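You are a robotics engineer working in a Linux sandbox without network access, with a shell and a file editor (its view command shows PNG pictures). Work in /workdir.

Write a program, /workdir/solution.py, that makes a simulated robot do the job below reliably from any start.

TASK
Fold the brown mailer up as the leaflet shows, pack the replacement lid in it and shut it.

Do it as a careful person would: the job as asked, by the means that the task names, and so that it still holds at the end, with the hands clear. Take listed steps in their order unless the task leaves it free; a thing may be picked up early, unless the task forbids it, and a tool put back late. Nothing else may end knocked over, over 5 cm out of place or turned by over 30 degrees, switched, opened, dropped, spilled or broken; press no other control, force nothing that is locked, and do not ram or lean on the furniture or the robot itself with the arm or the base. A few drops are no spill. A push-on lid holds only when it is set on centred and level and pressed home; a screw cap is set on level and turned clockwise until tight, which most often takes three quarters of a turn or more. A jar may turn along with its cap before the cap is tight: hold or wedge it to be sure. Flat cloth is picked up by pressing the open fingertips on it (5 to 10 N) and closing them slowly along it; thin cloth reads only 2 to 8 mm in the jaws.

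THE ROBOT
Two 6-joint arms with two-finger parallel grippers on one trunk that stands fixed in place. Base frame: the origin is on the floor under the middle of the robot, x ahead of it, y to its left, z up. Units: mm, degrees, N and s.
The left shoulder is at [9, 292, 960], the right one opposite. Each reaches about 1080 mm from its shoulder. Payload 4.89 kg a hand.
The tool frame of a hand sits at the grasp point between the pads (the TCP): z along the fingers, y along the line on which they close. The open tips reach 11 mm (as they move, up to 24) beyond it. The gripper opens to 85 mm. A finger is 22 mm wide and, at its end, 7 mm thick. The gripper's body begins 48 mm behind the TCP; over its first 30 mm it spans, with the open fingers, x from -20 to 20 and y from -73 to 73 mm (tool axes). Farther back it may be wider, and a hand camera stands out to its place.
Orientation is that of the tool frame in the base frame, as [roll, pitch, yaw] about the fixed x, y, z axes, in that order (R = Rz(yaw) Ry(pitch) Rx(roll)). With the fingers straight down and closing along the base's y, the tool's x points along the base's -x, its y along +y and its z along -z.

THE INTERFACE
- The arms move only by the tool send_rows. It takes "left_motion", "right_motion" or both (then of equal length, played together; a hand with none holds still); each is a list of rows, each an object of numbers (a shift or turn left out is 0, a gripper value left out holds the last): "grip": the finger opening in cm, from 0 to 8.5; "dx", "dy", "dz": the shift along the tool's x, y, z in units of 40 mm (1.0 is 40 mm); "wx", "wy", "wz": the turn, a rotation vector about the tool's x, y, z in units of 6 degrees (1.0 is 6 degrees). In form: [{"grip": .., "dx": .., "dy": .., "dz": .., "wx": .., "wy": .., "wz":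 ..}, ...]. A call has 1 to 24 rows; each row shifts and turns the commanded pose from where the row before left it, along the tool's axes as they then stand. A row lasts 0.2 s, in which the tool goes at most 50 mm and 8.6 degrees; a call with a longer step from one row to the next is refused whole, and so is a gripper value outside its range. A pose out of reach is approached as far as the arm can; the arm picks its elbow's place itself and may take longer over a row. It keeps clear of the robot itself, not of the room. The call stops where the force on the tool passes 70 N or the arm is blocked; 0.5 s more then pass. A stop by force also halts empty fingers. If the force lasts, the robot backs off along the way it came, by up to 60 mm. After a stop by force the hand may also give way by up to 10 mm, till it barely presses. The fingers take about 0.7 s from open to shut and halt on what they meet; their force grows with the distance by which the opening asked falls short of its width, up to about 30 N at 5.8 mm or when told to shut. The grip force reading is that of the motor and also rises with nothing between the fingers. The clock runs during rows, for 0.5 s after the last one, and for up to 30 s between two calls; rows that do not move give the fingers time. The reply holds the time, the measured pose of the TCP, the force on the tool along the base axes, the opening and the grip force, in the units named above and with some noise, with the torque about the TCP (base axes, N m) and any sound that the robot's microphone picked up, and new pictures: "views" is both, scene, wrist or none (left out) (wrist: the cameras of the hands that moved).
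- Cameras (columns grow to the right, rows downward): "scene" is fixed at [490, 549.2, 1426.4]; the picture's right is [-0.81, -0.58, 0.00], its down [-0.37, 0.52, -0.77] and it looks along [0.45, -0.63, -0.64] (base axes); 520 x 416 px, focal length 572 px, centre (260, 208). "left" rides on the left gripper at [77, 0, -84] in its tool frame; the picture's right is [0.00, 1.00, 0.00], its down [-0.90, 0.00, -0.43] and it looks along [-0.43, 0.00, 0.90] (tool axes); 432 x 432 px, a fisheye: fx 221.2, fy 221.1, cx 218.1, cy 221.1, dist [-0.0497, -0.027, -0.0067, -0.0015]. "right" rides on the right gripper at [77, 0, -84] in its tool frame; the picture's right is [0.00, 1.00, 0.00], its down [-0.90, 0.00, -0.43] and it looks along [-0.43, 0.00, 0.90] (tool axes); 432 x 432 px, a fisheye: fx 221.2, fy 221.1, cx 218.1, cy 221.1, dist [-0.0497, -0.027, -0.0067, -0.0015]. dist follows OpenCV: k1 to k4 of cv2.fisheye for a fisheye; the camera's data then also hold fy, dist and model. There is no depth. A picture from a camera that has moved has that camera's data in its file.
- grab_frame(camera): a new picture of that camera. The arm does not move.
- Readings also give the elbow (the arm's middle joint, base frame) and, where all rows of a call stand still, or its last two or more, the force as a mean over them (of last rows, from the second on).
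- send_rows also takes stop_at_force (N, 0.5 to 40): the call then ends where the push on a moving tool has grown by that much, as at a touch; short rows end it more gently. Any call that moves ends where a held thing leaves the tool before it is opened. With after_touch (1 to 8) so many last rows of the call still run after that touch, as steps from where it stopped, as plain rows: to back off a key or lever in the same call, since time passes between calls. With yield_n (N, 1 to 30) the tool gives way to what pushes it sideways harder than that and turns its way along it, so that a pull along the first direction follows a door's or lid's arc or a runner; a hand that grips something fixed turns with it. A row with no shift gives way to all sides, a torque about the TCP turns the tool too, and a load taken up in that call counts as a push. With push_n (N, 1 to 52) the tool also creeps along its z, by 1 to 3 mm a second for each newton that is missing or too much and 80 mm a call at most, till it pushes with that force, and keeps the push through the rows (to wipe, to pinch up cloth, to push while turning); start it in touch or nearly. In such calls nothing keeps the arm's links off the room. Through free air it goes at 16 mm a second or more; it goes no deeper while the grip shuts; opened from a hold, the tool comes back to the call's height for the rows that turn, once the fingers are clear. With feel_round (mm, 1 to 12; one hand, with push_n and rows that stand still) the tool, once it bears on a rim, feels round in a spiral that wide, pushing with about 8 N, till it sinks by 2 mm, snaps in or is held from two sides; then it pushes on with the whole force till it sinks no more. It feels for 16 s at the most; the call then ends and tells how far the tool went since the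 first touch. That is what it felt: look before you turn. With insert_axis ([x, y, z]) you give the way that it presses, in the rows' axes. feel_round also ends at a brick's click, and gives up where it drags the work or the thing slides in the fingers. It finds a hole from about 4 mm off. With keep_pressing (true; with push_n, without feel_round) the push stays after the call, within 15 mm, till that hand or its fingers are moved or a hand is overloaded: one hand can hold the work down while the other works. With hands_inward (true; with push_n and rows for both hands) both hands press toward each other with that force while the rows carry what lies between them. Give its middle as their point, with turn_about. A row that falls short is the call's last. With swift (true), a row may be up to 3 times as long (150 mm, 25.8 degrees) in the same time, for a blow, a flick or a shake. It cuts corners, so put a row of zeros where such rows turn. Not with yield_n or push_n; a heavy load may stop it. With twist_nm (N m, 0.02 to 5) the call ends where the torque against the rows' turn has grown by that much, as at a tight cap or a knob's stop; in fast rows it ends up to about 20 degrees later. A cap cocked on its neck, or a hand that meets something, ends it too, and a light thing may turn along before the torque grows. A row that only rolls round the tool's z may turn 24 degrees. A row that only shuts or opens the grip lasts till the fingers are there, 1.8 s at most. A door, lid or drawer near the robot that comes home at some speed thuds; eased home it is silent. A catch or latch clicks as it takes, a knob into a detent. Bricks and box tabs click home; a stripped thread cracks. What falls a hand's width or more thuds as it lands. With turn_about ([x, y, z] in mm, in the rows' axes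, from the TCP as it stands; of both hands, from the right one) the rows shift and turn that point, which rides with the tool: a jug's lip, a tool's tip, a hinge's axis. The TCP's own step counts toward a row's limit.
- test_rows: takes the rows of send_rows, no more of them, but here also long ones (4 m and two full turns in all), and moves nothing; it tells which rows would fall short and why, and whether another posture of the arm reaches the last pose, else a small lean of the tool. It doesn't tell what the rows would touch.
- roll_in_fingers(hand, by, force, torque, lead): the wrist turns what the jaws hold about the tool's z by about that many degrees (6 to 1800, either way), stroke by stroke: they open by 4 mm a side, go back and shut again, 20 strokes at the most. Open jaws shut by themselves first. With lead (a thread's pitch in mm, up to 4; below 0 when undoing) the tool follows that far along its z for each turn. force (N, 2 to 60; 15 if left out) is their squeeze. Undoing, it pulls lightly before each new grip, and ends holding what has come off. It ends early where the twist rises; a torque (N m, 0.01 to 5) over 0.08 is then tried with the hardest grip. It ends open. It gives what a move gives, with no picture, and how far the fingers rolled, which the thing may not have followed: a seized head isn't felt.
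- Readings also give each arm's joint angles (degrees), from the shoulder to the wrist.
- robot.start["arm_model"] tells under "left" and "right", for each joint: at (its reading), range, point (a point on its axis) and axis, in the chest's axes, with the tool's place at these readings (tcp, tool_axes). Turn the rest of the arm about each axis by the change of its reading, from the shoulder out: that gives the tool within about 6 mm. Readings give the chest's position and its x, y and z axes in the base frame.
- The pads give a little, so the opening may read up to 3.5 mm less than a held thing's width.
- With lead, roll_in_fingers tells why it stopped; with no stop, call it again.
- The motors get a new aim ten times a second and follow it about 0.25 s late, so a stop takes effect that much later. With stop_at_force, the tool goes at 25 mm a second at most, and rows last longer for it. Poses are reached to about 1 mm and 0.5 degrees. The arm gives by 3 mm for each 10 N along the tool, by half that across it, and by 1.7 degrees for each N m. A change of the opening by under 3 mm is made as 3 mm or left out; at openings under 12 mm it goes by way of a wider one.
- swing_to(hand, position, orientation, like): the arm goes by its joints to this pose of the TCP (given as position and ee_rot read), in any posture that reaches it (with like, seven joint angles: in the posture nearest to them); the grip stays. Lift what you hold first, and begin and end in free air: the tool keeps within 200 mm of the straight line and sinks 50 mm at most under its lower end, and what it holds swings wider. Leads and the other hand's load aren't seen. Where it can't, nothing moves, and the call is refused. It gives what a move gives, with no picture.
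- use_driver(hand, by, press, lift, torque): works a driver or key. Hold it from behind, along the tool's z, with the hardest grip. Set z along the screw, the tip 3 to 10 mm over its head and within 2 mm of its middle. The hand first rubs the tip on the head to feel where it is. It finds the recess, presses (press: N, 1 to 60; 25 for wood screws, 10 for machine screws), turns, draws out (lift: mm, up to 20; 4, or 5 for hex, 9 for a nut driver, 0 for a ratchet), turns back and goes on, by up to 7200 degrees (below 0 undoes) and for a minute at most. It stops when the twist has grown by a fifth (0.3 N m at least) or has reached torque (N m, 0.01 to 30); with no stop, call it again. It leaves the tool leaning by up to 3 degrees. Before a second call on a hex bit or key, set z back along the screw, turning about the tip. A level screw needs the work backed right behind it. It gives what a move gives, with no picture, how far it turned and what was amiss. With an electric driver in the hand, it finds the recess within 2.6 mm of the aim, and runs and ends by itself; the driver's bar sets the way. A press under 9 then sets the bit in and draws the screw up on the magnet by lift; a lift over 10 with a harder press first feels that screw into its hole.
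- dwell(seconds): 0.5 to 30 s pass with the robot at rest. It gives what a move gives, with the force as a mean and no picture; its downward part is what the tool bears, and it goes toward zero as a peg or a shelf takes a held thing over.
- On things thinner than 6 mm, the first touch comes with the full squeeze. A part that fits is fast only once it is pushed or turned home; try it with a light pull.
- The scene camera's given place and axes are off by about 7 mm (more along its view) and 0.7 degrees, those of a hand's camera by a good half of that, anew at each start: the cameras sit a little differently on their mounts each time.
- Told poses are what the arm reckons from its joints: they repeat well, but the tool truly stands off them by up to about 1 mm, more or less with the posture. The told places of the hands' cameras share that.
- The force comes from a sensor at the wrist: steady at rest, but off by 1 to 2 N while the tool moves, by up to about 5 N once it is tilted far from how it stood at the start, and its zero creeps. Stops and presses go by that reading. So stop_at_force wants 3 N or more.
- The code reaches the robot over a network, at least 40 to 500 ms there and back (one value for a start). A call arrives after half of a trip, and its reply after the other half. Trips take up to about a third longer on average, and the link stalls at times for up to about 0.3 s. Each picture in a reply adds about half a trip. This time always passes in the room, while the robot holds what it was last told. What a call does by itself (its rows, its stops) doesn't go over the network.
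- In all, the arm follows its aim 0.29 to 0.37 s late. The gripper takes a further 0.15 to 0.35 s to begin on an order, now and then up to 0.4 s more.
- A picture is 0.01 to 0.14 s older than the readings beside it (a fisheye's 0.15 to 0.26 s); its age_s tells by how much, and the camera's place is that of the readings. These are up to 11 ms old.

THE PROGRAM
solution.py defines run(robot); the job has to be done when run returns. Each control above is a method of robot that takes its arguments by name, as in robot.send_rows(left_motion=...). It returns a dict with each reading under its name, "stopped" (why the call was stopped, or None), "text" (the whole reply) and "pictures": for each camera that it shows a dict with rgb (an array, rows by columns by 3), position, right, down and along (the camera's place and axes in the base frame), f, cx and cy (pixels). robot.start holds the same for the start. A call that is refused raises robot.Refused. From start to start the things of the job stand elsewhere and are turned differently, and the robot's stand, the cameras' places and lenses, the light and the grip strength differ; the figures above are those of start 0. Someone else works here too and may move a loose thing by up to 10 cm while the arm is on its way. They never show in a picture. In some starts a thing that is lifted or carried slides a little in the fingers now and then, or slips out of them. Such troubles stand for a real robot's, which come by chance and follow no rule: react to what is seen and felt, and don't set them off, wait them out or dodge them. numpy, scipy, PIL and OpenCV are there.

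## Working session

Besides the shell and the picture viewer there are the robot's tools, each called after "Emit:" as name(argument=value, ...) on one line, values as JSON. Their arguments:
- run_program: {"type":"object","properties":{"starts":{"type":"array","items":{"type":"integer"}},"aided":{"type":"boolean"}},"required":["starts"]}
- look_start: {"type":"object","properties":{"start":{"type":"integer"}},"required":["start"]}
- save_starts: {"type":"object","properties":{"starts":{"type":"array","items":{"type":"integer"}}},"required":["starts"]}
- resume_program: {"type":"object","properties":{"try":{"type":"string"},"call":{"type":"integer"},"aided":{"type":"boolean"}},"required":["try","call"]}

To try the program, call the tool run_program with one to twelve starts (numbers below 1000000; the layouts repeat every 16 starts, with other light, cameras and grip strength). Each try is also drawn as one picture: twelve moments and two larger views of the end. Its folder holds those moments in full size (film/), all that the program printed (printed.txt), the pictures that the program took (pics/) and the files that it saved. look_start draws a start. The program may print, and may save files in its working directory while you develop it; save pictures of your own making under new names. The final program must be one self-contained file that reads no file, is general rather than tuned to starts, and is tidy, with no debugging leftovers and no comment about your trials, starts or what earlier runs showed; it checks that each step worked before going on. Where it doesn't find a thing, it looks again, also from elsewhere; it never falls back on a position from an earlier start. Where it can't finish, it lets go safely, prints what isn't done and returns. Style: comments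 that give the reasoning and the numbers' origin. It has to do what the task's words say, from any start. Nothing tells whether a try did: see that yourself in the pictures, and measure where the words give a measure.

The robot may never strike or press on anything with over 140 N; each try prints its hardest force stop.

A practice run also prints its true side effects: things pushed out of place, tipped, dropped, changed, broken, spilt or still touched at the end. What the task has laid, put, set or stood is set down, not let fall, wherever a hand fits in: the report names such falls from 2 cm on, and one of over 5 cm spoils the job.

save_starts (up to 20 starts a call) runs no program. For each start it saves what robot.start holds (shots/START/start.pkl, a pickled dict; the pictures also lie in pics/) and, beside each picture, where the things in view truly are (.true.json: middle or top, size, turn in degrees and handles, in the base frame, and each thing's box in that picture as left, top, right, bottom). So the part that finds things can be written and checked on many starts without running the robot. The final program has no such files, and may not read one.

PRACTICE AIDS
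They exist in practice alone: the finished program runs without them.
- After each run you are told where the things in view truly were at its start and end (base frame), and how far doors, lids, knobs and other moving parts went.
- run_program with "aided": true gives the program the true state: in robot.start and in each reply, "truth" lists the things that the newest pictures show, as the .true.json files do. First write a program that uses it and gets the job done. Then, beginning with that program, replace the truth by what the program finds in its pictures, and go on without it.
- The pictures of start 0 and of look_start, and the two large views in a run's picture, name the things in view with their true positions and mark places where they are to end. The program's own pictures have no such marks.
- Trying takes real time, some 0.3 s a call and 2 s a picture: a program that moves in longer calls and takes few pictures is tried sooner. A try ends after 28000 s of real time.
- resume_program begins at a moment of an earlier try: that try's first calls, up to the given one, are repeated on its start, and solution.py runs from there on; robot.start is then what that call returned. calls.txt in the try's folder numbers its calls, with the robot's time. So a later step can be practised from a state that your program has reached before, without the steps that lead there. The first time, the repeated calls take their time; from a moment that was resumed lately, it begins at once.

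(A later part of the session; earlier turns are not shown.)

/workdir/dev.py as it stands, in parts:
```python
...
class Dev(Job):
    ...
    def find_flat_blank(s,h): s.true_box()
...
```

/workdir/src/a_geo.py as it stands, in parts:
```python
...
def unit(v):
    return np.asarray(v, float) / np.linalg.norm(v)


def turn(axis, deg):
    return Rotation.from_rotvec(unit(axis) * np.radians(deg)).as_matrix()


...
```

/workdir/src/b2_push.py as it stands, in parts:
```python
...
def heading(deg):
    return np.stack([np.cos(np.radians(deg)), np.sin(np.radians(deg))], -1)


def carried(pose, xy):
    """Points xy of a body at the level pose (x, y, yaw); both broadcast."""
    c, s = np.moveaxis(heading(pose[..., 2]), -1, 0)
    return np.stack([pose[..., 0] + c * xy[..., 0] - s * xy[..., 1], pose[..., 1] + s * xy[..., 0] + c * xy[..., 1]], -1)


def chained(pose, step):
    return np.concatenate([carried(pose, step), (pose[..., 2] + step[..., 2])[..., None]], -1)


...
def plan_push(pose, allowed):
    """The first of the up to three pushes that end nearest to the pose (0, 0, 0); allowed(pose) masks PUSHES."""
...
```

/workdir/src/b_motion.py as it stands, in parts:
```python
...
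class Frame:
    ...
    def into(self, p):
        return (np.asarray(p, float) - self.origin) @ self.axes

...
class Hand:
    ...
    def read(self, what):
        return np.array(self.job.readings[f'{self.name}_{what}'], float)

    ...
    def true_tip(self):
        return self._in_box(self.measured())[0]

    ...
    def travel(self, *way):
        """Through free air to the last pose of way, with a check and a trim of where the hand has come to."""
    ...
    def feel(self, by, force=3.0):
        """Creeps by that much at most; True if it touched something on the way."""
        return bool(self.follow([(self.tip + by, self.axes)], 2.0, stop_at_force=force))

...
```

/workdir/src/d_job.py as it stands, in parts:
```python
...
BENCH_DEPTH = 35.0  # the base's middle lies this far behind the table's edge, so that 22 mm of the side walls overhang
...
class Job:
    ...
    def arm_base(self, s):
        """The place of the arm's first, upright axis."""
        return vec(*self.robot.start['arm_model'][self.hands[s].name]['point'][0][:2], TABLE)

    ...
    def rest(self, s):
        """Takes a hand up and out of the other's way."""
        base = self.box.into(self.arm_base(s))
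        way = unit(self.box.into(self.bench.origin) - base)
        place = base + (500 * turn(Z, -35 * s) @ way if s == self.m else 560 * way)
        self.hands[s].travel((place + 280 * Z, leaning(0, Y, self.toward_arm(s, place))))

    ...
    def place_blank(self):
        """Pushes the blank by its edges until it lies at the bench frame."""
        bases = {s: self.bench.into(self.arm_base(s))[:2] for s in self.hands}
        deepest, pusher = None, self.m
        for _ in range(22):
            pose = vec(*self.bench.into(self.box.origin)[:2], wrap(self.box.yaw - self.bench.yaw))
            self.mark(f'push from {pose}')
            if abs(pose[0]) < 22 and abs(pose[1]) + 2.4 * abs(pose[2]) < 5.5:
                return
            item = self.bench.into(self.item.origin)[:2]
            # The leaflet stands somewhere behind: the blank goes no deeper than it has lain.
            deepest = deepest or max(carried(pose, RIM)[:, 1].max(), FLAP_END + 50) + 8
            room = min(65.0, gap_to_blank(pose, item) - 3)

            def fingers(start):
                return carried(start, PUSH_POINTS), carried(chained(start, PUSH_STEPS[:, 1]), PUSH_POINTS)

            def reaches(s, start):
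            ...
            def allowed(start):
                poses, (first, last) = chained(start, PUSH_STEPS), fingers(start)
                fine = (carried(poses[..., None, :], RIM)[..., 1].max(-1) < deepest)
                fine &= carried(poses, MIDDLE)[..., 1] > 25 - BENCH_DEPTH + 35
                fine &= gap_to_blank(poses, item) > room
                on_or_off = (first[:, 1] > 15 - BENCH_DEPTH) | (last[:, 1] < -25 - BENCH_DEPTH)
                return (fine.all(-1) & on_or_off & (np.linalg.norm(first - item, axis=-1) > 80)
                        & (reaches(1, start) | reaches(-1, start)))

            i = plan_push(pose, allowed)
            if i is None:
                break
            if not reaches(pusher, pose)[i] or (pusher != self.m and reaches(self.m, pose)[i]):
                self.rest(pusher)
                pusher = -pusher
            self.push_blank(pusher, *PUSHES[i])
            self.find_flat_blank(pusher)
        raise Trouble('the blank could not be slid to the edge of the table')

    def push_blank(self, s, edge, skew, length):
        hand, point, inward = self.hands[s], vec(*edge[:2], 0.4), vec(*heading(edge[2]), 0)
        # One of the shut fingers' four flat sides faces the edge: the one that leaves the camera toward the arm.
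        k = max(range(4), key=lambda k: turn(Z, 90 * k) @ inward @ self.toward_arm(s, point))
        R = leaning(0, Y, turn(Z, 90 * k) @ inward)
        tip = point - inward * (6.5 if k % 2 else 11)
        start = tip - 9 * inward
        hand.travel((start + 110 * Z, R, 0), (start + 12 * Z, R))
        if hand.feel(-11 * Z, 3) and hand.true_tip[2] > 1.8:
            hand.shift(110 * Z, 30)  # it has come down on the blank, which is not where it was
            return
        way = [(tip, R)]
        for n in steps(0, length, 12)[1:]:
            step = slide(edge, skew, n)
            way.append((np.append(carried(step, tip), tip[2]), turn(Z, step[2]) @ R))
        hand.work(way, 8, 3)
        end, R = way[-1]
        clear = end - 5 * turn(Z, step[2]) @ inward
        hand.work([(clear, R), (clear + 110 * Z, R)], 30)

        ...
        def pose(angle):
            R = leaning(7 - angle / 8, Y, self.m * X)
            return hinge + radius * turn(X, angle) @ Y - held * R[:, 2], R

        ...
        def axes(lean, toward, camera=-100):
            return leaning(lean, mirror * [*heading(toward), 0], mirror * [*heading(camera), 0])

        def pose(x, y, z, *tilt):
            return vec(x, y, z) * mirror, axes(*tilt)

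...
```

Emit:
run_program(starts=[0], aided=true)

```text
start 0: the program ran to its end; ended at 127 s after 95 calls; force stops 0; side effects: none; picture: runs/055_start0/film.png
truly, at the start (base frame, mm): brown mailer middle [783.0, -115.0, 741.0], turned -50.0 degrees; replacement lid middle [722.0, -381.0, 756.0], turned 53.0 degrees; brown mailer inside top [786.0, -112.0, 743.0], turned -50.0 degrees; brown mailer left inner wall middle [664.0, 29.0, 741.0], turned to 0.0 degrees (shut 90.0, open 0.0); brown mailer left wall top middle [685.0, 4.0, 741.0], turned to 0.0 degrees (shut 90.0, open 0.0); brown mailer left outer wall middle [705.0, -21.0, 741.0], turned to -0.0 degrees (shut 90.0, open 0.0); brown mailer left front ear middle [645.0, -80.0, 741.0], turned to -0.0 degrees (shut 90.0, open 0.0); brown mailer left back ear middle [775.0, 27.0, 741.0], turned to 0.0 degrees (shut 90.0, open 0.0); brown mailer left lid wing middle [849.0, 73.0, 741.0], turned to 0.0 degrees (shut 90.0, open 0.0); brown mailer front wall middle [718.0, -169.0, 741.0], turned to 0.0 degrees (shut 90.0, open 0.0); brown mailer back wall middle [849.0, -60.0, 741.0], turned to -0.0 degrees (shut 90.0, open 0.0); brown mailer lid middle [914.0, -7.0, 741.0], turned to -0.0 degrees (shut 90.0, open 0.0); brown mailer right front ear middle [792.0, -257.0, 741.0], turned to -0.0 degrees (shut 90.0, open 0.0); brown mailer right outer wall middle [861.0, -209.0, 741.0], turned to -0.0 degrees (shut 90.0, open 0.0); brown mailer tuck flap middle [976.0, 44.0, 741.0], turned to -0.0 degrees (shut 90.0, open 0.0)
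truly, at the end (base frame, mm): brown mailer middle [627.0, 246.0, 742.0], turned -89.0 degrees; replacement lid middle [722.0, -381.0, 756.0], turned 53.0 degrees; brown mailer inside top [631.0, 246.0, 743.0], turned -89.0 degrees; brown mailer right inner wall middle [630.0, 59.0, 742.0], turned to 0.0 degrees (shut 90.0, open 0.0); brown mailer right wall top middle [630.0, 91.0, 742.0], turned to -0.0 degrees (shut 90.0, open 0.0); brown mailer right outer wall middle [629.0, 123.0, 742.0], turned to 0.0 degrees (shut 90.0, open 0.0); brown mailer right front ear middle [545.0, 130.0, 741.0], turned to -1.3 degrees (shut 90.0, open 0.0); brown mailer right back ear middle [713.0, 133.0, 742.0], turned to 0.0 degrees (shut 90.0, open 0.0); brown mailer right lid wing middle [799.0, 146.0, 742.0], turned to 0.0 degrees (shut 90.0, open 0.0); brown mailer front wall middle [542.0, 244.0, 741.0], turned to -0.7 degrees (shut 90.0, open 0.0); brown mailer back wall middle [713.0, 247.0, 742.0], turned to -0.0 degrees (shut 90.0, open 0.0); brown mailer lid middle [796.0, 249.0, 742.0], turned to 0.0 degrees (shut 90.0, open 0.0); brown mailer tuck flap middle [877.0, 250.0, 741.0], turned to 0.0 degrees (shut 90.0, open 0.0); brown mailer left outer wall middle [625.0, 368.0, 742.0], turned to 0.0 degrees (shut 90.0, open 0.0); brown mailer left front ear middle [541.0, 359.0, 741.0], turned to 0.0 degrees (shut 90.0, open 0.0); brown mailer left back ear middle [709.0, 362.0, 742.0], turned to 0.0 degrees (shut 90.0, open 0.0)
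truly, parts that move: brown mailer left inner wall turns from 90 (shut) to 0 (open) degrees: 0 at the start, 0 to 0 on the way, -0 at the end; brown mailer left wall top turns from 90 (shut) to 0 (open) degrees: 0 at the start, 0 to 0 on the way, 0 at the end; brown mailer left outer wall turns from 90 (shut) to 0 (open) degrees: -0 at the start, -0 to -0 on the way, 0 at the end; brown mailer left front ear turns from 90 (shut) to 0 (open) degrees: -0 at the start, -0 to -0 on the way, 0 at the end; brown mailer left back ear turns from 90 (shut) to 0 (open) degrees: 0 at the start, 0 to 0 on the way, 0 at the end; brown mailer left lid wing turns from 90 (shut) to 0 (open) degrees: 0 at the start, 0 to 0 on the way, 0 at the end; brown mailer front wall turns from 90 (shut) to 0 (open) degrees: 0 at the start, -0.7 to 0 on the way, -0.7 at the end; brown mailer back wall turns from 90 (shut) to 0 (open) degrees: -0 at the start, -0 to -0 on the way, -0 at the end
```

```bash
cd /workdir && ./logs 1 240
```

```text
/workdir/runs/055_start0/
#14 push from [365.  158.4  39.6]
#24 push from [288.  113.9  23.2]
#35 push from [199.9  61.3  21.6]
#45 push from [154.1  40.9   9.1]
#57 push from [37.2  7.   9.5]
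#65 push from [27.5  5.9  6.2]
#75 push from [15.   2.8  3. ]
#85 push from [4.  2.2 1.1]
#88 STEP placed: off [0. 0.] 0.0 |  | l F[0 0 0] w0.0 r F[0 0 0] w0.0
   TEXT right hand out of reach, approached as far as the arm can: row 1 (row 1: the arm would meet the other arm; short by 5.0 mm and 1.0 degrees)
   TEXT right hand out of reach, approached as far as the arm can: row 1 (row 1: the arm would meet the other arm; short by 19.0 mm and 3.0 degrees)
   TEXT right hand out of reach, approached as far as the arm can: row 1 (row 1: the arm would meet the other arm; short by 19.0 mm and 3.0 degrees)
   TEXT right hand out of reach, approached as far as the arm can: row 1 (row 1: the arm would meet the other arm; short by 19.0 mm and 3.0 degrees)
TROUBLE the right hand cannot reach its place
#95 trouble: off [0. 0.] 0.0 |  | l F[0 0 0] w0.0 r F[-1  0  0] w0.0
```

```bash
cd /workdir && python - <<'EOF'
s=open('src/d_job.py').read()
s=s.replace("""abs(pose[2]) < 5.5:
                return
""","""abs(pose[2]) < 5.5:
                return self.rest(pusher)
""")
open('src/d_job.py','w').write(s)
EOF
```

```text
(no output)
```

Emit:
run_program(starts=[0], aided=true)

```text
start 0: the program ran to its end; ended at 274 s after 217 calls; force stops 0; side effects: none; picture: runs/056_start0/film.png
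truly, at the start (base frame, mm): brown mailer middle [783.0, -115.0, 741.0], turned -50.0 degrees; replacement lid middle [722.0, -381.0, 756.0], turned 53.0 degrees; brown mailer inside top [786.0, -112.0, 743.0], turned -50.0 degrees; brown mailer left inner wall middle [664.0, 29.0, 741.0], turned to 0.0 degrees (shut 90.0, open 0.0); brown mailer left wall top middle [685.0, 4.0, 741.0], turned to 0.0 degrees (shut 90.0, open 0.0); brown mailer left outer wall middle [705.0, -21.0, 741.0], turned to -0.0 degrees (shut 90.0, open 0.0); brown mailer left front ear middle [645.0, -80.0, 741.0], turned to -0.0 degrees (shut 90.0, open 0.0); brown mailer left back ear middle [775.0, 27.0, 741.0], turned to 0.0 degrees (shut 90.0, open 0.0); brown mailer left lid wing middle [849.0, 73.0, 741.0], turned to 0.0 degrees (shut 90.0, open 0.0); brown mailer front wall middle [718.0, -169.0, 741.0], turned to 0.0 degrees (shut 90.0, open 0.0); brown mailer back wall middle [849.0, -60.0, 741.0], turned to -0.0 degrees (shut 90.0, open 0.0); brown mailer lid middle [914.0, -7.0, 741.0], turned to -0.0 degrees (shut 90.0, open 0.0); brown mailer right front ear middle [792.0, -257.0, 741.0], turned to -0.0 degrees (shut 90.0, open 0.0); brown mailer right outer wall middle [861.0, -209.0, 741.0], turned to -0.0 degrees (shut 90.0, open 0.0); brown mailer tuck flap middle [976.0, 44.0, 741.0], turned to -0.0 degrees (shut 90.0, open 0.0)
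truly, at the end (base frame, mm): brown mailer middle [625.0, 241.0, 742.0], turned -88.0 degrees; replacement lid middle [722.0, -381.0, 756.0], turned 53.0 degrees; brown mailer inside top [629.0, 242.0, 743.0], turned -88.0 degrees; brown mailer right front ear middle [545.0, 123.0, 741.0], turned to -1.4 degrees (shut 90.0, open 0.0); brown mailer right wall top middle [631.0, 87.0, 742.0], turned to -0.2 degrees (shut 90.0, open 0.0); brown mailer right outer wall middle [630.0, 119.0, 742.0], turned to 0.0 degrees (shut 90.0, open 0.0); brown mailer right inner wall middle [632.0, 55.0, 742.0], turned to 0.2 degrees (shut 90.0, open 0.0); brown mailer front wall middle [540.0, 238.0, 741.0], turned to 0.0 degrees (shut 90.0, open 0.0); brown mailer right back ear middle [714.0, 130.0, 742.0], turned to 0.0 degrees (shut 90.0, open 0.0); brown mailer back wall middle [711.0, 245.0, 742.0], turned to -0.0 degrees (shut 90.0, open 0.0); brown mailer left front ear middle [537.0, 353.0, 742.0], turned to 0.0 degrees (shut 90.0, open 0.0); brown mailer right lid wing middle [799.0, 145.0, 742.0], turned to 0.0 degrees (shut 90.0, open 0.0); brown mailer left outer wall middle [621.0, 364.0, 742.0], turned to 0.0 degrees (shut 90.0, open 0.0); brown mailer lid middle [795.0, 248.0, 741.0], turned to 0.0 degrees (shut 90.0, open 0.0); brown mailer left back ear middle [705.0, 359.0, 742.0], turned to 0.0 degrees (shut 90.0, open 0.0); brown mailer left wall top middle [619.0, 396.0, 742.0], turned to 0.0 degrees (shut 90.0, open 0.0)
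truly, parts that move: brown mailer left inner wall turns from 90 (shut) to 0 (open) degrees: 0 at the start, 0 to 0 on the way, -0 at the end; brown mailer left wall top turns from 90 (shut) to 0 (open) degrees: 0 at the start, 0 to 0 on the way, 0 at the end; brown mailer left outer wall turns from 90 (shut) to 0 (open) degrees: -0 at the start, -0 to -0 on the way, 0 at the end; brown mailer left front ear turns from 90 (shut) to 0 (open) degrees: -0 at the start, -0 to -0 on the way, 0 at the end; brown mailer left back ear turns from 90 (shut) to 0 (open) degrees: 0 at the start, 0 to 0 on the way, 0 at the end; brown mailer left lid wing turns from 90 (shut) to 0 (open) degrees: 0 at the start, 0 to 0 on the way, 0 at the end; brown mailer front wall turns from 90 (shut) to 0 (open) degrees: 0 at the start, 0 to 0 on the way, 0 at the end; brown mailer back wall turns from 90 (shut) to 0 (open) degrees: -0 at the start, -0 to -0 on the way, -0 at the end
```

```bash
cd /workdir && ./logs 1 240 | grep -v "push from"
```

```text
/workdir/runs/056_start0/
TROUBLE the blank could not be slid to the edge of the table
#217 trouble: off [0. 0.] 0.0 |  | l F[0 0 0] w0.0 r F[ 0  0 -1] w0.0
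```

```bash
cd /workdir && ./logs 1 240
```

```text
/workdir/runs/056_start0/
#17 push from [365.  158.4  39.6]
#32 push from [290.5 115.3  23.9]
#43 push from [224.8  72.8  23.7]
#52 push from [139.4  53.2   7.4]
#63 push from [19.5 19.3  5.8]
#71 push from [10.9  0.4  3. ]
#81 push from [11.   0.4  2.9]
#91 push from [10.5  0.4  2.8]
#98 push from [10.5  0.4  2.8]
#105 push from [10.4  0.4  2.8]
#115 push from [10.2  0.4  2.8]
#125 push from [10.   0.3  2.7]
#132 push from [10.   0.3  2.7]
#139 push from [9.9 0.4 2.5]
#146 push from [9.7 0.3 2.5]
#153 push from [9.4 0.3 2.4]
#161 push from [9.3 0.3 2.4]
#171 push from [9.3 0.3 2.4]
#178 push from [8.9 0.3 2.3]
#186 push from [8.9 0.3 2.2]
#194 push from [8.7 0.3 2.2]
#204 push from [8.7 0.3 2.2]
TROUBLE the blank could not be slid to the edge of the table
#217 trouble: off [0. 0.] 0.0 |  | l F[0 0 0] w0.0 r F[ 0  0 -1] w0.0
```

```bash
cd /workdir && python - <<'EOF'
s=open('src/d_job.py').read()
s=s.replace("deepest, pusher = None, self.m\n","deepest, pusher, slack = None, self.m, 1.0\n")
s=s.replace("""            self.push_blank(pusher, *PUSHES[i])
            self.find_flat_blank(pusher)
""","""            (edge, skew, length), before = PUSHES[i], self.box
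            self.push_blank(pusher, edge, skew, length + slack)
            self.find_flat_blank(pusher)
            if length < 10:  # what a short push fell short by is added to the next
                gone = (before.into(self.box.out([*edge[:2], 0]))[:2] - edge[:2]) @ heading(edge[2])
                slack = np.clip(slack + 0.6 * (length - gone), 0, 5)
""")
open('src/d_job.py','w').write(s)
EOF
```

```text
(no output)
```

Emit:
run_program(starts=[0], aided=true)

```text
start 0: the program ran to its end; ended at 66 s after 49 calls; force stops 0; side effects: none; picture: runs/057_start0/film.png
truly, at the start (base frame, mm): brown mailer middle [783.0, -115.0, 741.0], turned -50.0 degrees; replacement lid middle [722.0, -381.0, 756.0], turned 53.0 degrees; brown mailer inside top [786.0, -112.0, 743.0], turned -50.0 degrees; brown mailer left inner wall middle [664.0, 29.0, 741.0], turned to 0.0 degrees (shut 90.0, open 0.0); brown mailer left wall top middle [685.0, 4.0, 741.0], turned to 0.0 degrees (shut 90.0, open 0.0); brown mailer left outer wall middle [705.0, -21.0, 741.0], turned to -0.0 degrees (shut 90.0, open 0.0); brown mailer left front ear middle [645.0, -80.0, 741.0], turned to -0.0 degrees (shut 90.0, open 0.0); brown mailer left back ear middle [775.0, 27.0, 741.0], turned to 0.0 degrees (shut 90.0, open 0.0); brown mailer left lid wing middle [849.0, 73.0, 741.0], turned to 0.0 degrees (shut 90.0, open 0.0); brown mailer front wall middle [718.0, -169.0, 741.0], turned to 0.0 degrees (shut 90.0, open 0.0); brown mailer back wall middle [849.0, -60.0, 741.0], turned to -0.0 degrees (shut 90.0, open 0.0); brown mailer lid middle [914.0, -7.0, 741.0], turned to -0.0 degrees (shut 90.0, open 0.0); brown mailer right front ear middle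 [792.0, -257.0, 741.0], turned to -0.0 degrees (shut 90.0, open 0.0); brown mailer right outer wall middle [861.0, -209.0, 741.0], turned to -0.0 degrees (shut 90.0, open 0.0); brown mailer tuck flap middle [976.0, 44.0, 741.0], turned to -0.0 degrees (shut 90.0, open 0.0)
truly, at the end (base frame, mm): brown mailer middle [688.0, 49.0, 741.0], turned -69.0 degrees; replacement lid middle [722.0, -381.0, 756.0], turned 53.0 degrees; brown mailer inside top [692.0, 50.0, 743.0], turned -69.0 degrees; brown mailer right back ear middle [808.0, -29.0, 742.0], turned to 0.0 degrees (shut 90.0, open 0.0); brown mailer right wall top middle [743.0, -96.0, 742.0], turned to -0.1 degrees (shut 90.0, open 0.0); brown mailer right outer wall middle [732.0, -66.0, 742.0], turned to 0.0 degrees (shut 90.0, open 0.0); brown mailer right inner wall middle [754.0, -126.0, 742.0], turned to 0.1 degrees (shut 90.0, open 0.0); brown mailer right lid wing middle [884.0, 12.0, 742.0], turned to 0.0 degrees (shut 90.0, open 0.0); brown mailer back wall middle [769.0, 79.0, 742.0], turned to 0.0 degrees (shut 90.0, open 0.0); brown mailer right front ear middle [650.0, -88.0, 742.0], turned to 0.0 degrees (shut 90.0, open 0.0); brown mailer lid middle [847.0, 109.0, 742.0], turned to 0.0 degrees (shut 90.0, open 0.0); brown mailer front wall middle [609.0, 19.0, 742.0], turned to 0.0 degrees (shut 90.0, open 0.0); brown mailer tuck flap middle [922.0, 137.0, 742.0], turned to -0.0 degrees (shut 90.0, open 0.0); brown mailer left back ear middle [727.0, 186.0, 742.0], turned to 0.0 degrees (shut 90.0, open 0.0); brown mailer left lid wing middle [812.0, 206.0, 742.0], turned to 0.0 degrees (shut 90.0, open 0.0); brown mailer left outer wall middle [645.0, 164.0, 742.0], turned to 0.0 degrees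 (shut 90.0, open 0.0)
truly, parts that move: brown mailer left inner wall turns from 90 (shut) to 0 (open) degrees: 0 at the start, 0 to 0 on the way, -0 at the end; brown mailer left wall top turns from 90 (shut) to 0 (open) degrees: 0 at the start, 0 to 0 on the way, 0 at the end; brown mailer left outer wall turns from 90 (shut) to 0 (open) degrees: -0 at the start, -0 to -0 on the way, 0 at the end; brown mailer left front ear turns from 90 (shut) to 0 (open) degrees: -0 at the start, -0 to -0 on the way, 0 at the end; brown mailer left back ear turns from 90 (shut) to 0 (open) degrees: 0 at the start, 0 to 0 on the way, 0 at the end; brown mailer left lid wing turns from 90 (shut) to 0 (open) degrees: 0 at the start, 0 to 0 on the way, 0 at the end; brown mailer front wall turns from 90 (shut) to 0 (open) degrees: 0 at the start, 0 to 0 on the way, 0 at the end; brown mailer back wall turns from 90 (shut) to 0 (open) degrees: -0 at the start, -0 to -0 on the way, 0 at the end
```

```bash
cd /workdir && ./logs 1 240
```

```text
/workdir/runs/057_start0/
#16 push from [365.  158.4  39.6]
#29 push from [288.7 116.   23.1]
#38 push from [201.1  63.4  20.6]
   TEXT left hand out of reach, approached as far as the arm can: row 19 (row 19: the arm would meet the other arm; short by 17.0 mm and 2.0 degrees)
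   TEXT left hand out of reach, approached as far as the arm can: row 1 (row 1: the arm would meet the other arm; short by 13.0 mm and 0.0 degrees)
   TEXT left hand out of reach, approached as far as the arm can: row 1 (row 1: the arm would meet the other arm; short by 20.0 mm and 0.0 degrees)
   TEXT left hand out of reach, approached as far as the arm can: row 1 (row 1: the arm would meet the other arm; short by 17.0 mm and 0.0 degrees)
TROUBLE the left hand cannot reach its place
#49 trouble: off [0. 0.] 0.0 |  | l F[0 0 0] w0.0 r F[0 0 0] w0.0
```

```bash
cd /workdir && python - <<'EOF'
s=open('src/d_job.py').read()
a=s.index("        base = self.box.into(self.arm_base(s))\n        way = unit")
b=s.index("        self.hands[s].travel((place + 280")
s=s[:a]+"""        base = self.arm_base(s)
        way = turn(Z, -35 * s) @ unit(self.bench.origin - base) if s == self.m else turn(Z, 10 * s) @ self.bench.axes[:, 1]
        place = self.box.into(base + 510 * way)
"""+s[b:]
open('src/d_job.py','w').write(s)
EOF
```

```text
(no output)
```

Emit:
run_program(starts=[0], aided=true)

```text
start 0: the program ran to its end; ended at 261 s after 203 calls; force stops 0; side effects: none; picture: runs/058_start0/film.png
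truly, at the start (base frame, mm): brown mailer middle [783.0, -115.0, 741.0], turned -50.0 degrees; replacement lid middle [722.0, -381.0, 756.0], turned 53.0 degrees; brown mailer inside top [786.0, -112.0, 743.0], turned -50.0 degrees; brown mailer left inner wall middle [664.0, 29.0, 741.0], turned to 0.0 degrees (shut 90.0, open 0.0); brown mailer left wall top middle [685.0, 4.0, 741.0], turned to 0.0 degrees (shut 90.0, open 0.0); brown mailer left outer wall middle [705.0, -21.0, 741.0], turned to -0.0 degrees (shut 90.0, open 0.0); brown mailer left front ear middle [645.0, -80.0, 741.0], turned to -0.0 degrees (shut 90.0, open 0.0); brown mailer left back ear middle [775.0, 27.0, 741.0], turned to 0.0 degrees (shut 90.0, open 0.0); brown mailer left lid wing middle [849.0, 73.0, 741.0], turned to 0.0 degrees (shut 90.0, open 0.0); brown mailer front wall middle [718.0, -169.0, 741.0], turned to 0.0 degrees (shut 90.0, open 0.0); brown mailer back wall middle [849.0, -60.0, 741.0], turned to -0.0 degrees (shut 90.0, open 0.0); brown mailer lid middle [914.0, -7.0, 741.0], turned to -0.0 degrees (shut 90.0, open 0.0); brown mailer right front ear middle [792.0, -257.0, 741.0], turned to -0.0 degrees (shut 90.0, open 0.0); brown mailer right outer wall middle [861.0, -209.0, 741.0], turned to -0.0 degrees (shut 90.0, open 0.0); brown mailer tuck flap middle [976.0, 44.0, 741.0], turned to -0.0 degrees (shut 90.0, open 0.0)
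truly, at the end (base frame, mm): brown mailer middle [625.0, 237.0, 742.0], turned -87.0 degrees; replacement lid middle [722.0, -381.0, 756.0], turned 53.0 degrees; brown mailer inside top [629.0, 238.0, 743.0], turned -87.0 degrees; brown mailer right front ear middle [548.0, 118.0, 741.0], turned to -1.4 degrees (shut 90.0, open 0.0); brown mailer right outer wall middle [632.0, 115.0, 742.0], turned to 0.0 degrees (shut 90.0, open 0.0); brown mailer right wall top middle [634.0, 83.0, 742.0], turned to -0.1 degrees (shut 90.0, open 0.0); brown mailer right inner wall middle [636.0, 51.0, 742.0], turned to 0.1 degrees (shut 90.0, open 0.0); brown mailer front wall middle [540.0, 232.0, 741.0], turned to -0.6 degrees (shut 90.0, open 0.0); brown mailer right back ear middle [716.0, 128.0, 742.0], turned to 0.0 degrees (shut 90.0, open 0.0); brown mailer back wall middle [711.0, 242.0, 742.0], turned to -0.0 degrees (shut 90.0, open 0.0); brown mailer left front ear middle [534.0, 347.0, 741.0], turned to 0.0 degrees (shut 90.0, open 0.0); brown mailer right lid wing middle [801.0, 144.0, 742.0], turned to 0.0 degrees (shut 90.0, open 0.0); brown mailer left outer wall middle [618.0, 360.0, 742.0], turned to 0.0 degrees (shut 90.0, open 0.0); brown mailer lid middle [794.0, 247.0, 741.0], turned to 0.0 degrees (shut 90.0, open 0.0); brown mailer left wall top middle [616.0, 392.0, 742.0], turned to -0.0 degrees (shut 90.0, open 0.0); brown mailer left back ear middle [702.0, 357.0, 742.0], turned to 0.0 degrees (shut 90.0, open 0.0)
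truly, parts that move: brown mailer left inner wall turns from 90 (shut) to 0 (open) degrees: 0 at the start, 0 to 0 on the way, -0 at the end; brown mailer left wall top turns from 90 (shut) to 0 (open) degrees: 0 at the start, 0 to 0 on the way, -0 at the end; brown mailer left outer wall turns from 90 (shut) to 0 (open) degrees: -0 at the start, -0 to -0 on the way, 0 at the end; brown mailer left front ear turns from 90 (shut) to 0 (open) degrees: -0 at the start, -0 to -0 on the way, 0 at the end; brown mailer left back ear turns from 90 (shut) to 0 (open) degrees: 0 at the start, 0 to 0 on the way, 0 at the end; brown mailer left lid wing turns from 90 (shut) to 0 (open) degrees: 0 at the start, 0 to 0 on the way, 0 at the end; brown mailer front wall turns from 90 (shut) to 0 (open) degrees: 0 at the start, -0.6 to 0 on the way, -0.6 at the end; brown mailer back wall turns from 90 (shut) to 0 (open) degrees: -0 at the start, -0 to -0 on the way, -0 at the end
```

```bash
cd /workdir && ./logs 1 240
```

```text
/workdir/runs/058_start0/
#17 push from [365.  158.4  39.6]
#27 push from [287.9 115.3  23.1]
#36 push from [198.7  59.1  21.2]
#44 push from [154.4  41.1   8.6]
#55 push from [75.1 13.9  9.1]
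#63 push from [28.9  0.3  9.7]
#73 push from [18.8 -0.7  5.9]
#80 push from [15.8  0.   4.4]
#87 push from [15.1  0.   4.2]
#94 push from [14.9 -0.1  4.1]
#104 push from [14.1 -0.1  3.7]
#114 push from [14.1 -0.1  3.7]
#122 push from [13.8 -0.1  3.8]
#129 push from [13.2 -0.   3.6]
#139 push from [13.1 -0.   3.6]
#146 push from [13.1 -0.   3.6]
#153 push from [13.  -0.   3.5]
#160 push from [13.  -0.   3.5]
#170 push from [12.9  0.   3.4]
#178 push from [12.9  0.   3.4]
#186 push from [12.9  0.   3.4]
#193 push from [12.6  0.   3.4]
TROUBLE the blank could not be slid to the edge of the table
#203 trouble: off [0. 0.] 0.0 |  | l F[-1  0  0] w0.0 r F[0 0 0] w0.0
```

```bash
cd /workdir && cat > t2.py <<'EOF'
from dev import *
for pose in ([13.1,0,3.6],[15.8,0,4.4],[10,.3,2.7]):
    pose=vec(*pose)
    def allowed(start):
        first,last=carried(start, PUSH_POINTS), carried(chained(start, PUSH_STEPS[:, 1]), PUSH_POINTS)
        return (first[:, 1] > 15 - BENCH_DEPTH) | (last[:, 1] < -25 - BENCH_DEPTH)
    i=plan_push(pose,allowed); print(PUSHES[i],chained(pose,PUSH_STEPS[i,1]))
EOF
python t2.py
```

```text
((143, -82, 180), 0, 18) [ 2.2 -0.4  0.2]
((143, -82, 180), 0, 25) [ 0.6 -0.5 -0.4]
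((143, -82, 180), 0, 13) [2.1 0.1 0.2]
```

```bash
cd /workdir && python - <<'EOF'
s=open('src/d_job.py').read()
s=s.replace("on_or_off = (first[:, 1] > 15 - BENCH_DEPTH) | (last[:, 1] < -25 - BENCH_DEPTH)","on_or_off = (first[:, 1] > 15 - BENCH_DEPTH) | (np.maximum(first, last)[:, 1] < -30 - BENCH_DEPTH)")
s=s.replace("""        hand, point, inward = self.hands[s], vec(*edge[:2], 0.4), vec(*heading(edge[2]), 0)
""","""        hand, point, inward = self.hands[s], vec(*edge[:2], 0.4), vec(*heading(edge[2]), 0)
        if self.bench.into(self.box.out(point))[1] < -BENCH_DEPTH:
            point[2] = -7  # overhanging card droops
""")
s=s.replace("""        hand.travel((start + 110 * Z, R, 0), (start + 12 * Z, R))
        if hand.feel(-11 * Z, 3) and hand.true_tip[2] > 1.8:
""","""        hand.travel((start + 110 * Z, R, 0), (start + 12 * Z, R))
        if hand.feel(-12 * Z, 3) and hand.true_tip[2] > start[2] + 1.4:
""")
open('src/d_job.py','w').write(s)
EOF
```

```text
(no output)
```

Emit:
run_program(starts=[0], aided=true)

```text
start 0: the program ran to its end; ended at 1192 s after 651 calls; force stops 0; side effects: none; picture: runs/059_start0/film.png
truly, at the start (base frame, mm): brown mailer middle [783.0, -115.0, 741.0], turned -50.0 degrees; replacement lid middle [722.0, -381.0, 756.0], turned 53.0 degrees; brown mailer inside top [786.0, -112.0, 743.0], turned -50.0 degrees; brown mailer left inner wall middle [664.0, 29.0, 741.0], turned to 0.0 degrees (shut 90.0, open 0.0); brown mailer left wall top middle [685.0, 4.0, 741.0], turned to 0.0 degrees (shut 90.0, open 0.0); brown mailer left outer wall middle [705.0, -21.0, 741.0], turned to -0.0 degrees (shut 90.0, open 0.0); brown mailer left front ear middle [645.0, -80.0, 741.0], turned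 to -0.0 degrees (shut 90.0, open 0.0); brown mailer left back ear middle [775.0, 27.0, 741.0], turned to 0.0 degrees (shut 90.0, open 0.0); brown mailer left lid wing middle [849.0, 73.0, 741.0], turned to 0.0 degrees (shut 90.0, open 0.0); brown mailer front wall middle [718.0, -169.0, 741.0], turned to 0.0 degrees (shut 90.0, open 0.0); brown mailer back wall middle [849.0, -60.0, 741.0], turned to -0.0 degrees (shut 90.0, open 0.0); brown mailer lid middle [914.0, -7.0, 741.0], turned to -0.0 degrees (shut 90.0, open 0.0); brown mailer right front ear middle [792.0, -257.0, 741.0], turned to -0.0 degrees (shut 90.0, open 0.0); brown mailer right outer wall middle [861.0, -209.0, 741.0], turned to -0.0 degrees (shut 90.0, open 0.0); brown mailer tuck flap middle [976.0, 44.0, 741.0], turned to -0.0 degrees (shut 90.0, open 0.0)
truly, at the end (base frame, mm): brown mailer left wall top middle [665.0, 350.0, 799.0], turned to 93.3 degrees (shut 90.0, open 0.0); brown mailer left outer wall middle [665.0, 353.0, 771.0], turned to 89.5 degrees (shut 90.0, open 0.0); brown mailer left inner wall middle [665.0, 346.0, 771.0], turned to 86.0 degrees (shut 90.0, open 0.0); brown mailer left lid wing middle [665.0, 340.0, 776.0], turned to 94.1 degrees (shut 90.0, open 0.0); brown mailer lid middle [663.0, 260.0, 797.0], turned to 91.4 degrees (shut 90.0, open 0.0); brown mailer front wall middle [605.0, 261.0, 770.0], turned to 89.4 degrees (shut 90.0, open 0.0)
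truly, parts that move: brown mailer left inner wall turns from 90 (shut) to 0 (open) degrees: 0 at the start, 0 to 107 on the way, 86 at the end; brown mailer left wall top turns from 90 (shut) to 0 (open) degrees: 0 at the start, 0 to 99.5 on the way, 93.3 at the end; brown mailer left outer wall turns from 90 (shut) to 0 (open) degrees: -0 at the start, -0 to 90.5 on the way, 89.5 at the end; brown mailer left front ear turns from 90 (shut) to 0 (open) degrees: -0 at the start, -35 to 148.3 on the way, 89.5 at the end; brown mailer left back ear turns from 90 (shut) to 0 (open) degrees: 0 at the start, -46.3 to 155.2 on the way, 89.5 at the end; brown mailer left lid wing turns from 90 (shut) to 0 (open) degrees: 0 at the start, 0 to 160.5 on the way, 94.1 at the end; brown mailer front wall turns from 90 (shut) to 0 (open) degrees: 0 at the start, 0 to 148.6 on the way, 89.4 at the end; brown mailer back wall turns from 90 (shut) to 0 (open) degrees: -0 at the start, -0 to 151.4 on the way, 91.1 at the end
```

```bash
cd /workdir && ./logs 1 240
```

```text
/workdir/runs/059_start0/
#12 push from [365.  158.4  39.6]
#24 push from [285.8 111.8  22.8]
#35 push from [199.4  60.8  20.2]
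#45 push from [118.7  16.7  22.3]
#53 push from [15.1 -5.8  7. ]
#63 push from [14.4 -1.1  4.4]
#72 push from [-7.1  1.5 -0.2]
#77 STEP placed: off [0.3 0.2] 0.1 |  | l F[0 0 0] w0.0 r F[0 0 0] w0.0
#156 STEP raise_back []: off [-0.8 -1.3] 0.3 | Lbe=-23 back=88 flap=4 lid=-11 | l F[0 0 0] w0.0 r F[ 0 -1  0] w0.0
#188 STEP raise_front []: off [-0.5  0.2] 0.4 | Lbe=-23 Lfe=-16 back=87 flap=4 front=88 lid=-11 | l F[0 0 0] w0.0 r F[ 0 -1  0] w0.0
#230 STEP fold_ears [1, False]: off [-0.5 -2.1] -1.8 | Lbe=-22 Lfe=-16 back=76 flap=4 front=81 lid=-11 | l F[0 0 0] w0.0 r F[0 0 0] w0.0
#290 STEP fold_ears [-1, True]: off [-0.5 -0.2] -0.1 | Lbe=92 Lfe=88 back=89 flap=4 front=83 lid=-10 | l F[0 0 0] w0.0 r F[ 0  0 -1] w0.0
#319 STEP raise_side [-1]: off [-0.8  0.6] -0.8 | Lbe=92 Lfe=88 Lo=48 back=89 flap=4 front=83 lid=-10 | l F[0 0 0] w0.0 r F[0 0 0] w0.0
#353 STEP raise_side [1]: off [-0.3 -0.5] 0.3 | Lbe=92 Lfe=87 Lo=48 back=88 flap=4 front=83 lid=-10 | l F[0 0 0] w0.0 r F[ 0 -1  0] w0.0
   STOP stopped in row 5 (right hand): the held thing left the tool; the commanded pose is now the measured one
   TEXT heard: click, click
#392 pressed 2: off [-0.  -0.7] 0.2 | Lbe=92 Lfe=84 Lo=48 Rbe=90 Rfe=90 Ri=86 Ro=90 Rt=94 back=88 front=88 lid=-10 | l F[-1  1 32] w0.0 r F[ 1 -4 20] w0.0
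#410 STEP roll_side [1, False]: off [-0.  -0.5] 0.2 | Lbe=92 Lfe=84 Lo=47 back=88 flap=4 front=88 lid=-10 | l F[0 0 0] w0.0 r F[0 0 0] w46.5
   STOP stopped in row 5 (left hand): the held thing left the tool; the commanded pose is now the measured one
   STOP stopped in row 6 (left hand): the held thing left the tool; the commanded pose is now the measured one
   TEXT heard: click, click
#455 pressed 2: off [ 0.3 -1.3] -0.4 | Lbe=90 Lfe=90 Li=86 Lo=90 Lt=95 Rfe=90 Ri=87 Ro=90 Rt=94 back=89 flap=4 front=89 lid=-10 | l F[ 0 -5 19] w0.0 r F[-3  2 -1] w9.6
#468 STEP roll_side [-1, True]: off [ 0.5 -1.4] -0.0 | Li=86 Lo=90 Lt=94 back=89 flap=4 front=89 lid=-10 | l F[0 0 1] w45.9 r F[0 0 0] w40.3
#504 STEP fold_wing [1]: off [0. 0.] -0.0 | Li=86 Lo=90 Lt=94 back=90 flap=4 front=90 lid=-10 | l F[0 0 0] w0.0 r F[ 0  0 -1] w54.1
#532 STEP fold_wing [-1]: off [-0.8  0.2] -0.3 | Li=86 Lo=90 Lt=93 Lw=94 back=90 flap=4 front=90 lid=-9 | l F[0 0 1] w54.5 r F[ 0 -1  0] w0.0
#572 STEP fold_flap []: off [-0.3 -0.5] 0.1 | Li=86 Lo=90 Lt=93 Lw=94 flap=54 front=90 lid=-5 | l F[0 0 1] w60.1 r F[ 0 -1 -1] w40.3
#598 STEP pack_item []: off [0.6 0.1] 0.1 | Li=86 Lo=90 Lt=93 Lw=94 flap=54 front=90 lid=-5 | l F[0 0 0] w60.1 r F[0 0 0] w73.3
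#614 STEP lower_lid []: off [-0.5  3.1] 0.0 | Li=86 Lo=90 Lt=93 Lw=94 Ri=89 Ro=90 Rt=91 Rw=96 back=91 flap=64 front=90 lid=45 | l F[0 0 0] w0.0 r F[ 0 -1 -1] w73.3
#634 pressed [-0.2  0.4 -4.4]: off [-0.2  2.1] 0.1 | Lbe=90 Li=86 Lo=90 Lt=93 Lw=94 Ri=89 Ro=90 Rt=91 Rw=96 back=91 flap=88 front=89 lid=91 | l F[0 0 1] w0.0 r F[-1  0  7] w36.0
#648 STEP tuck_flap []: off [-0.2  2.1] 0.2 | Lbe=90 Li=86 Lo=90 Lt=93 Lw=94 flap=88 front=89 lid=91 | l F[0 0 0] w0.0 r F[0 0 0] w36.0
```

View /workdir/runs/059_start0/film.png

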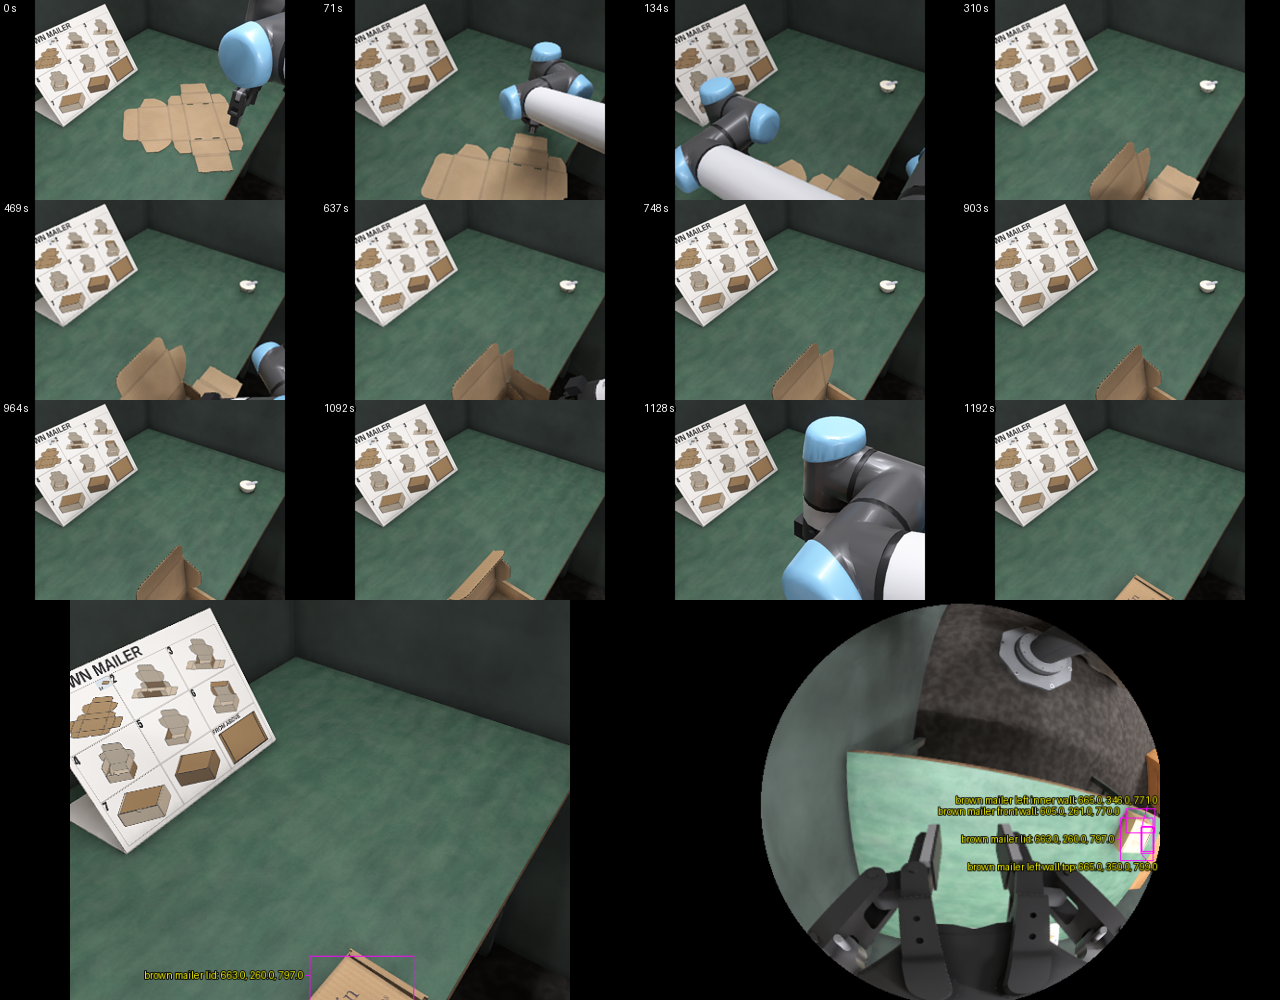

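```bash
cd /workdir && cp -r src my/src_aided_ok
```

```text
(no output)
```

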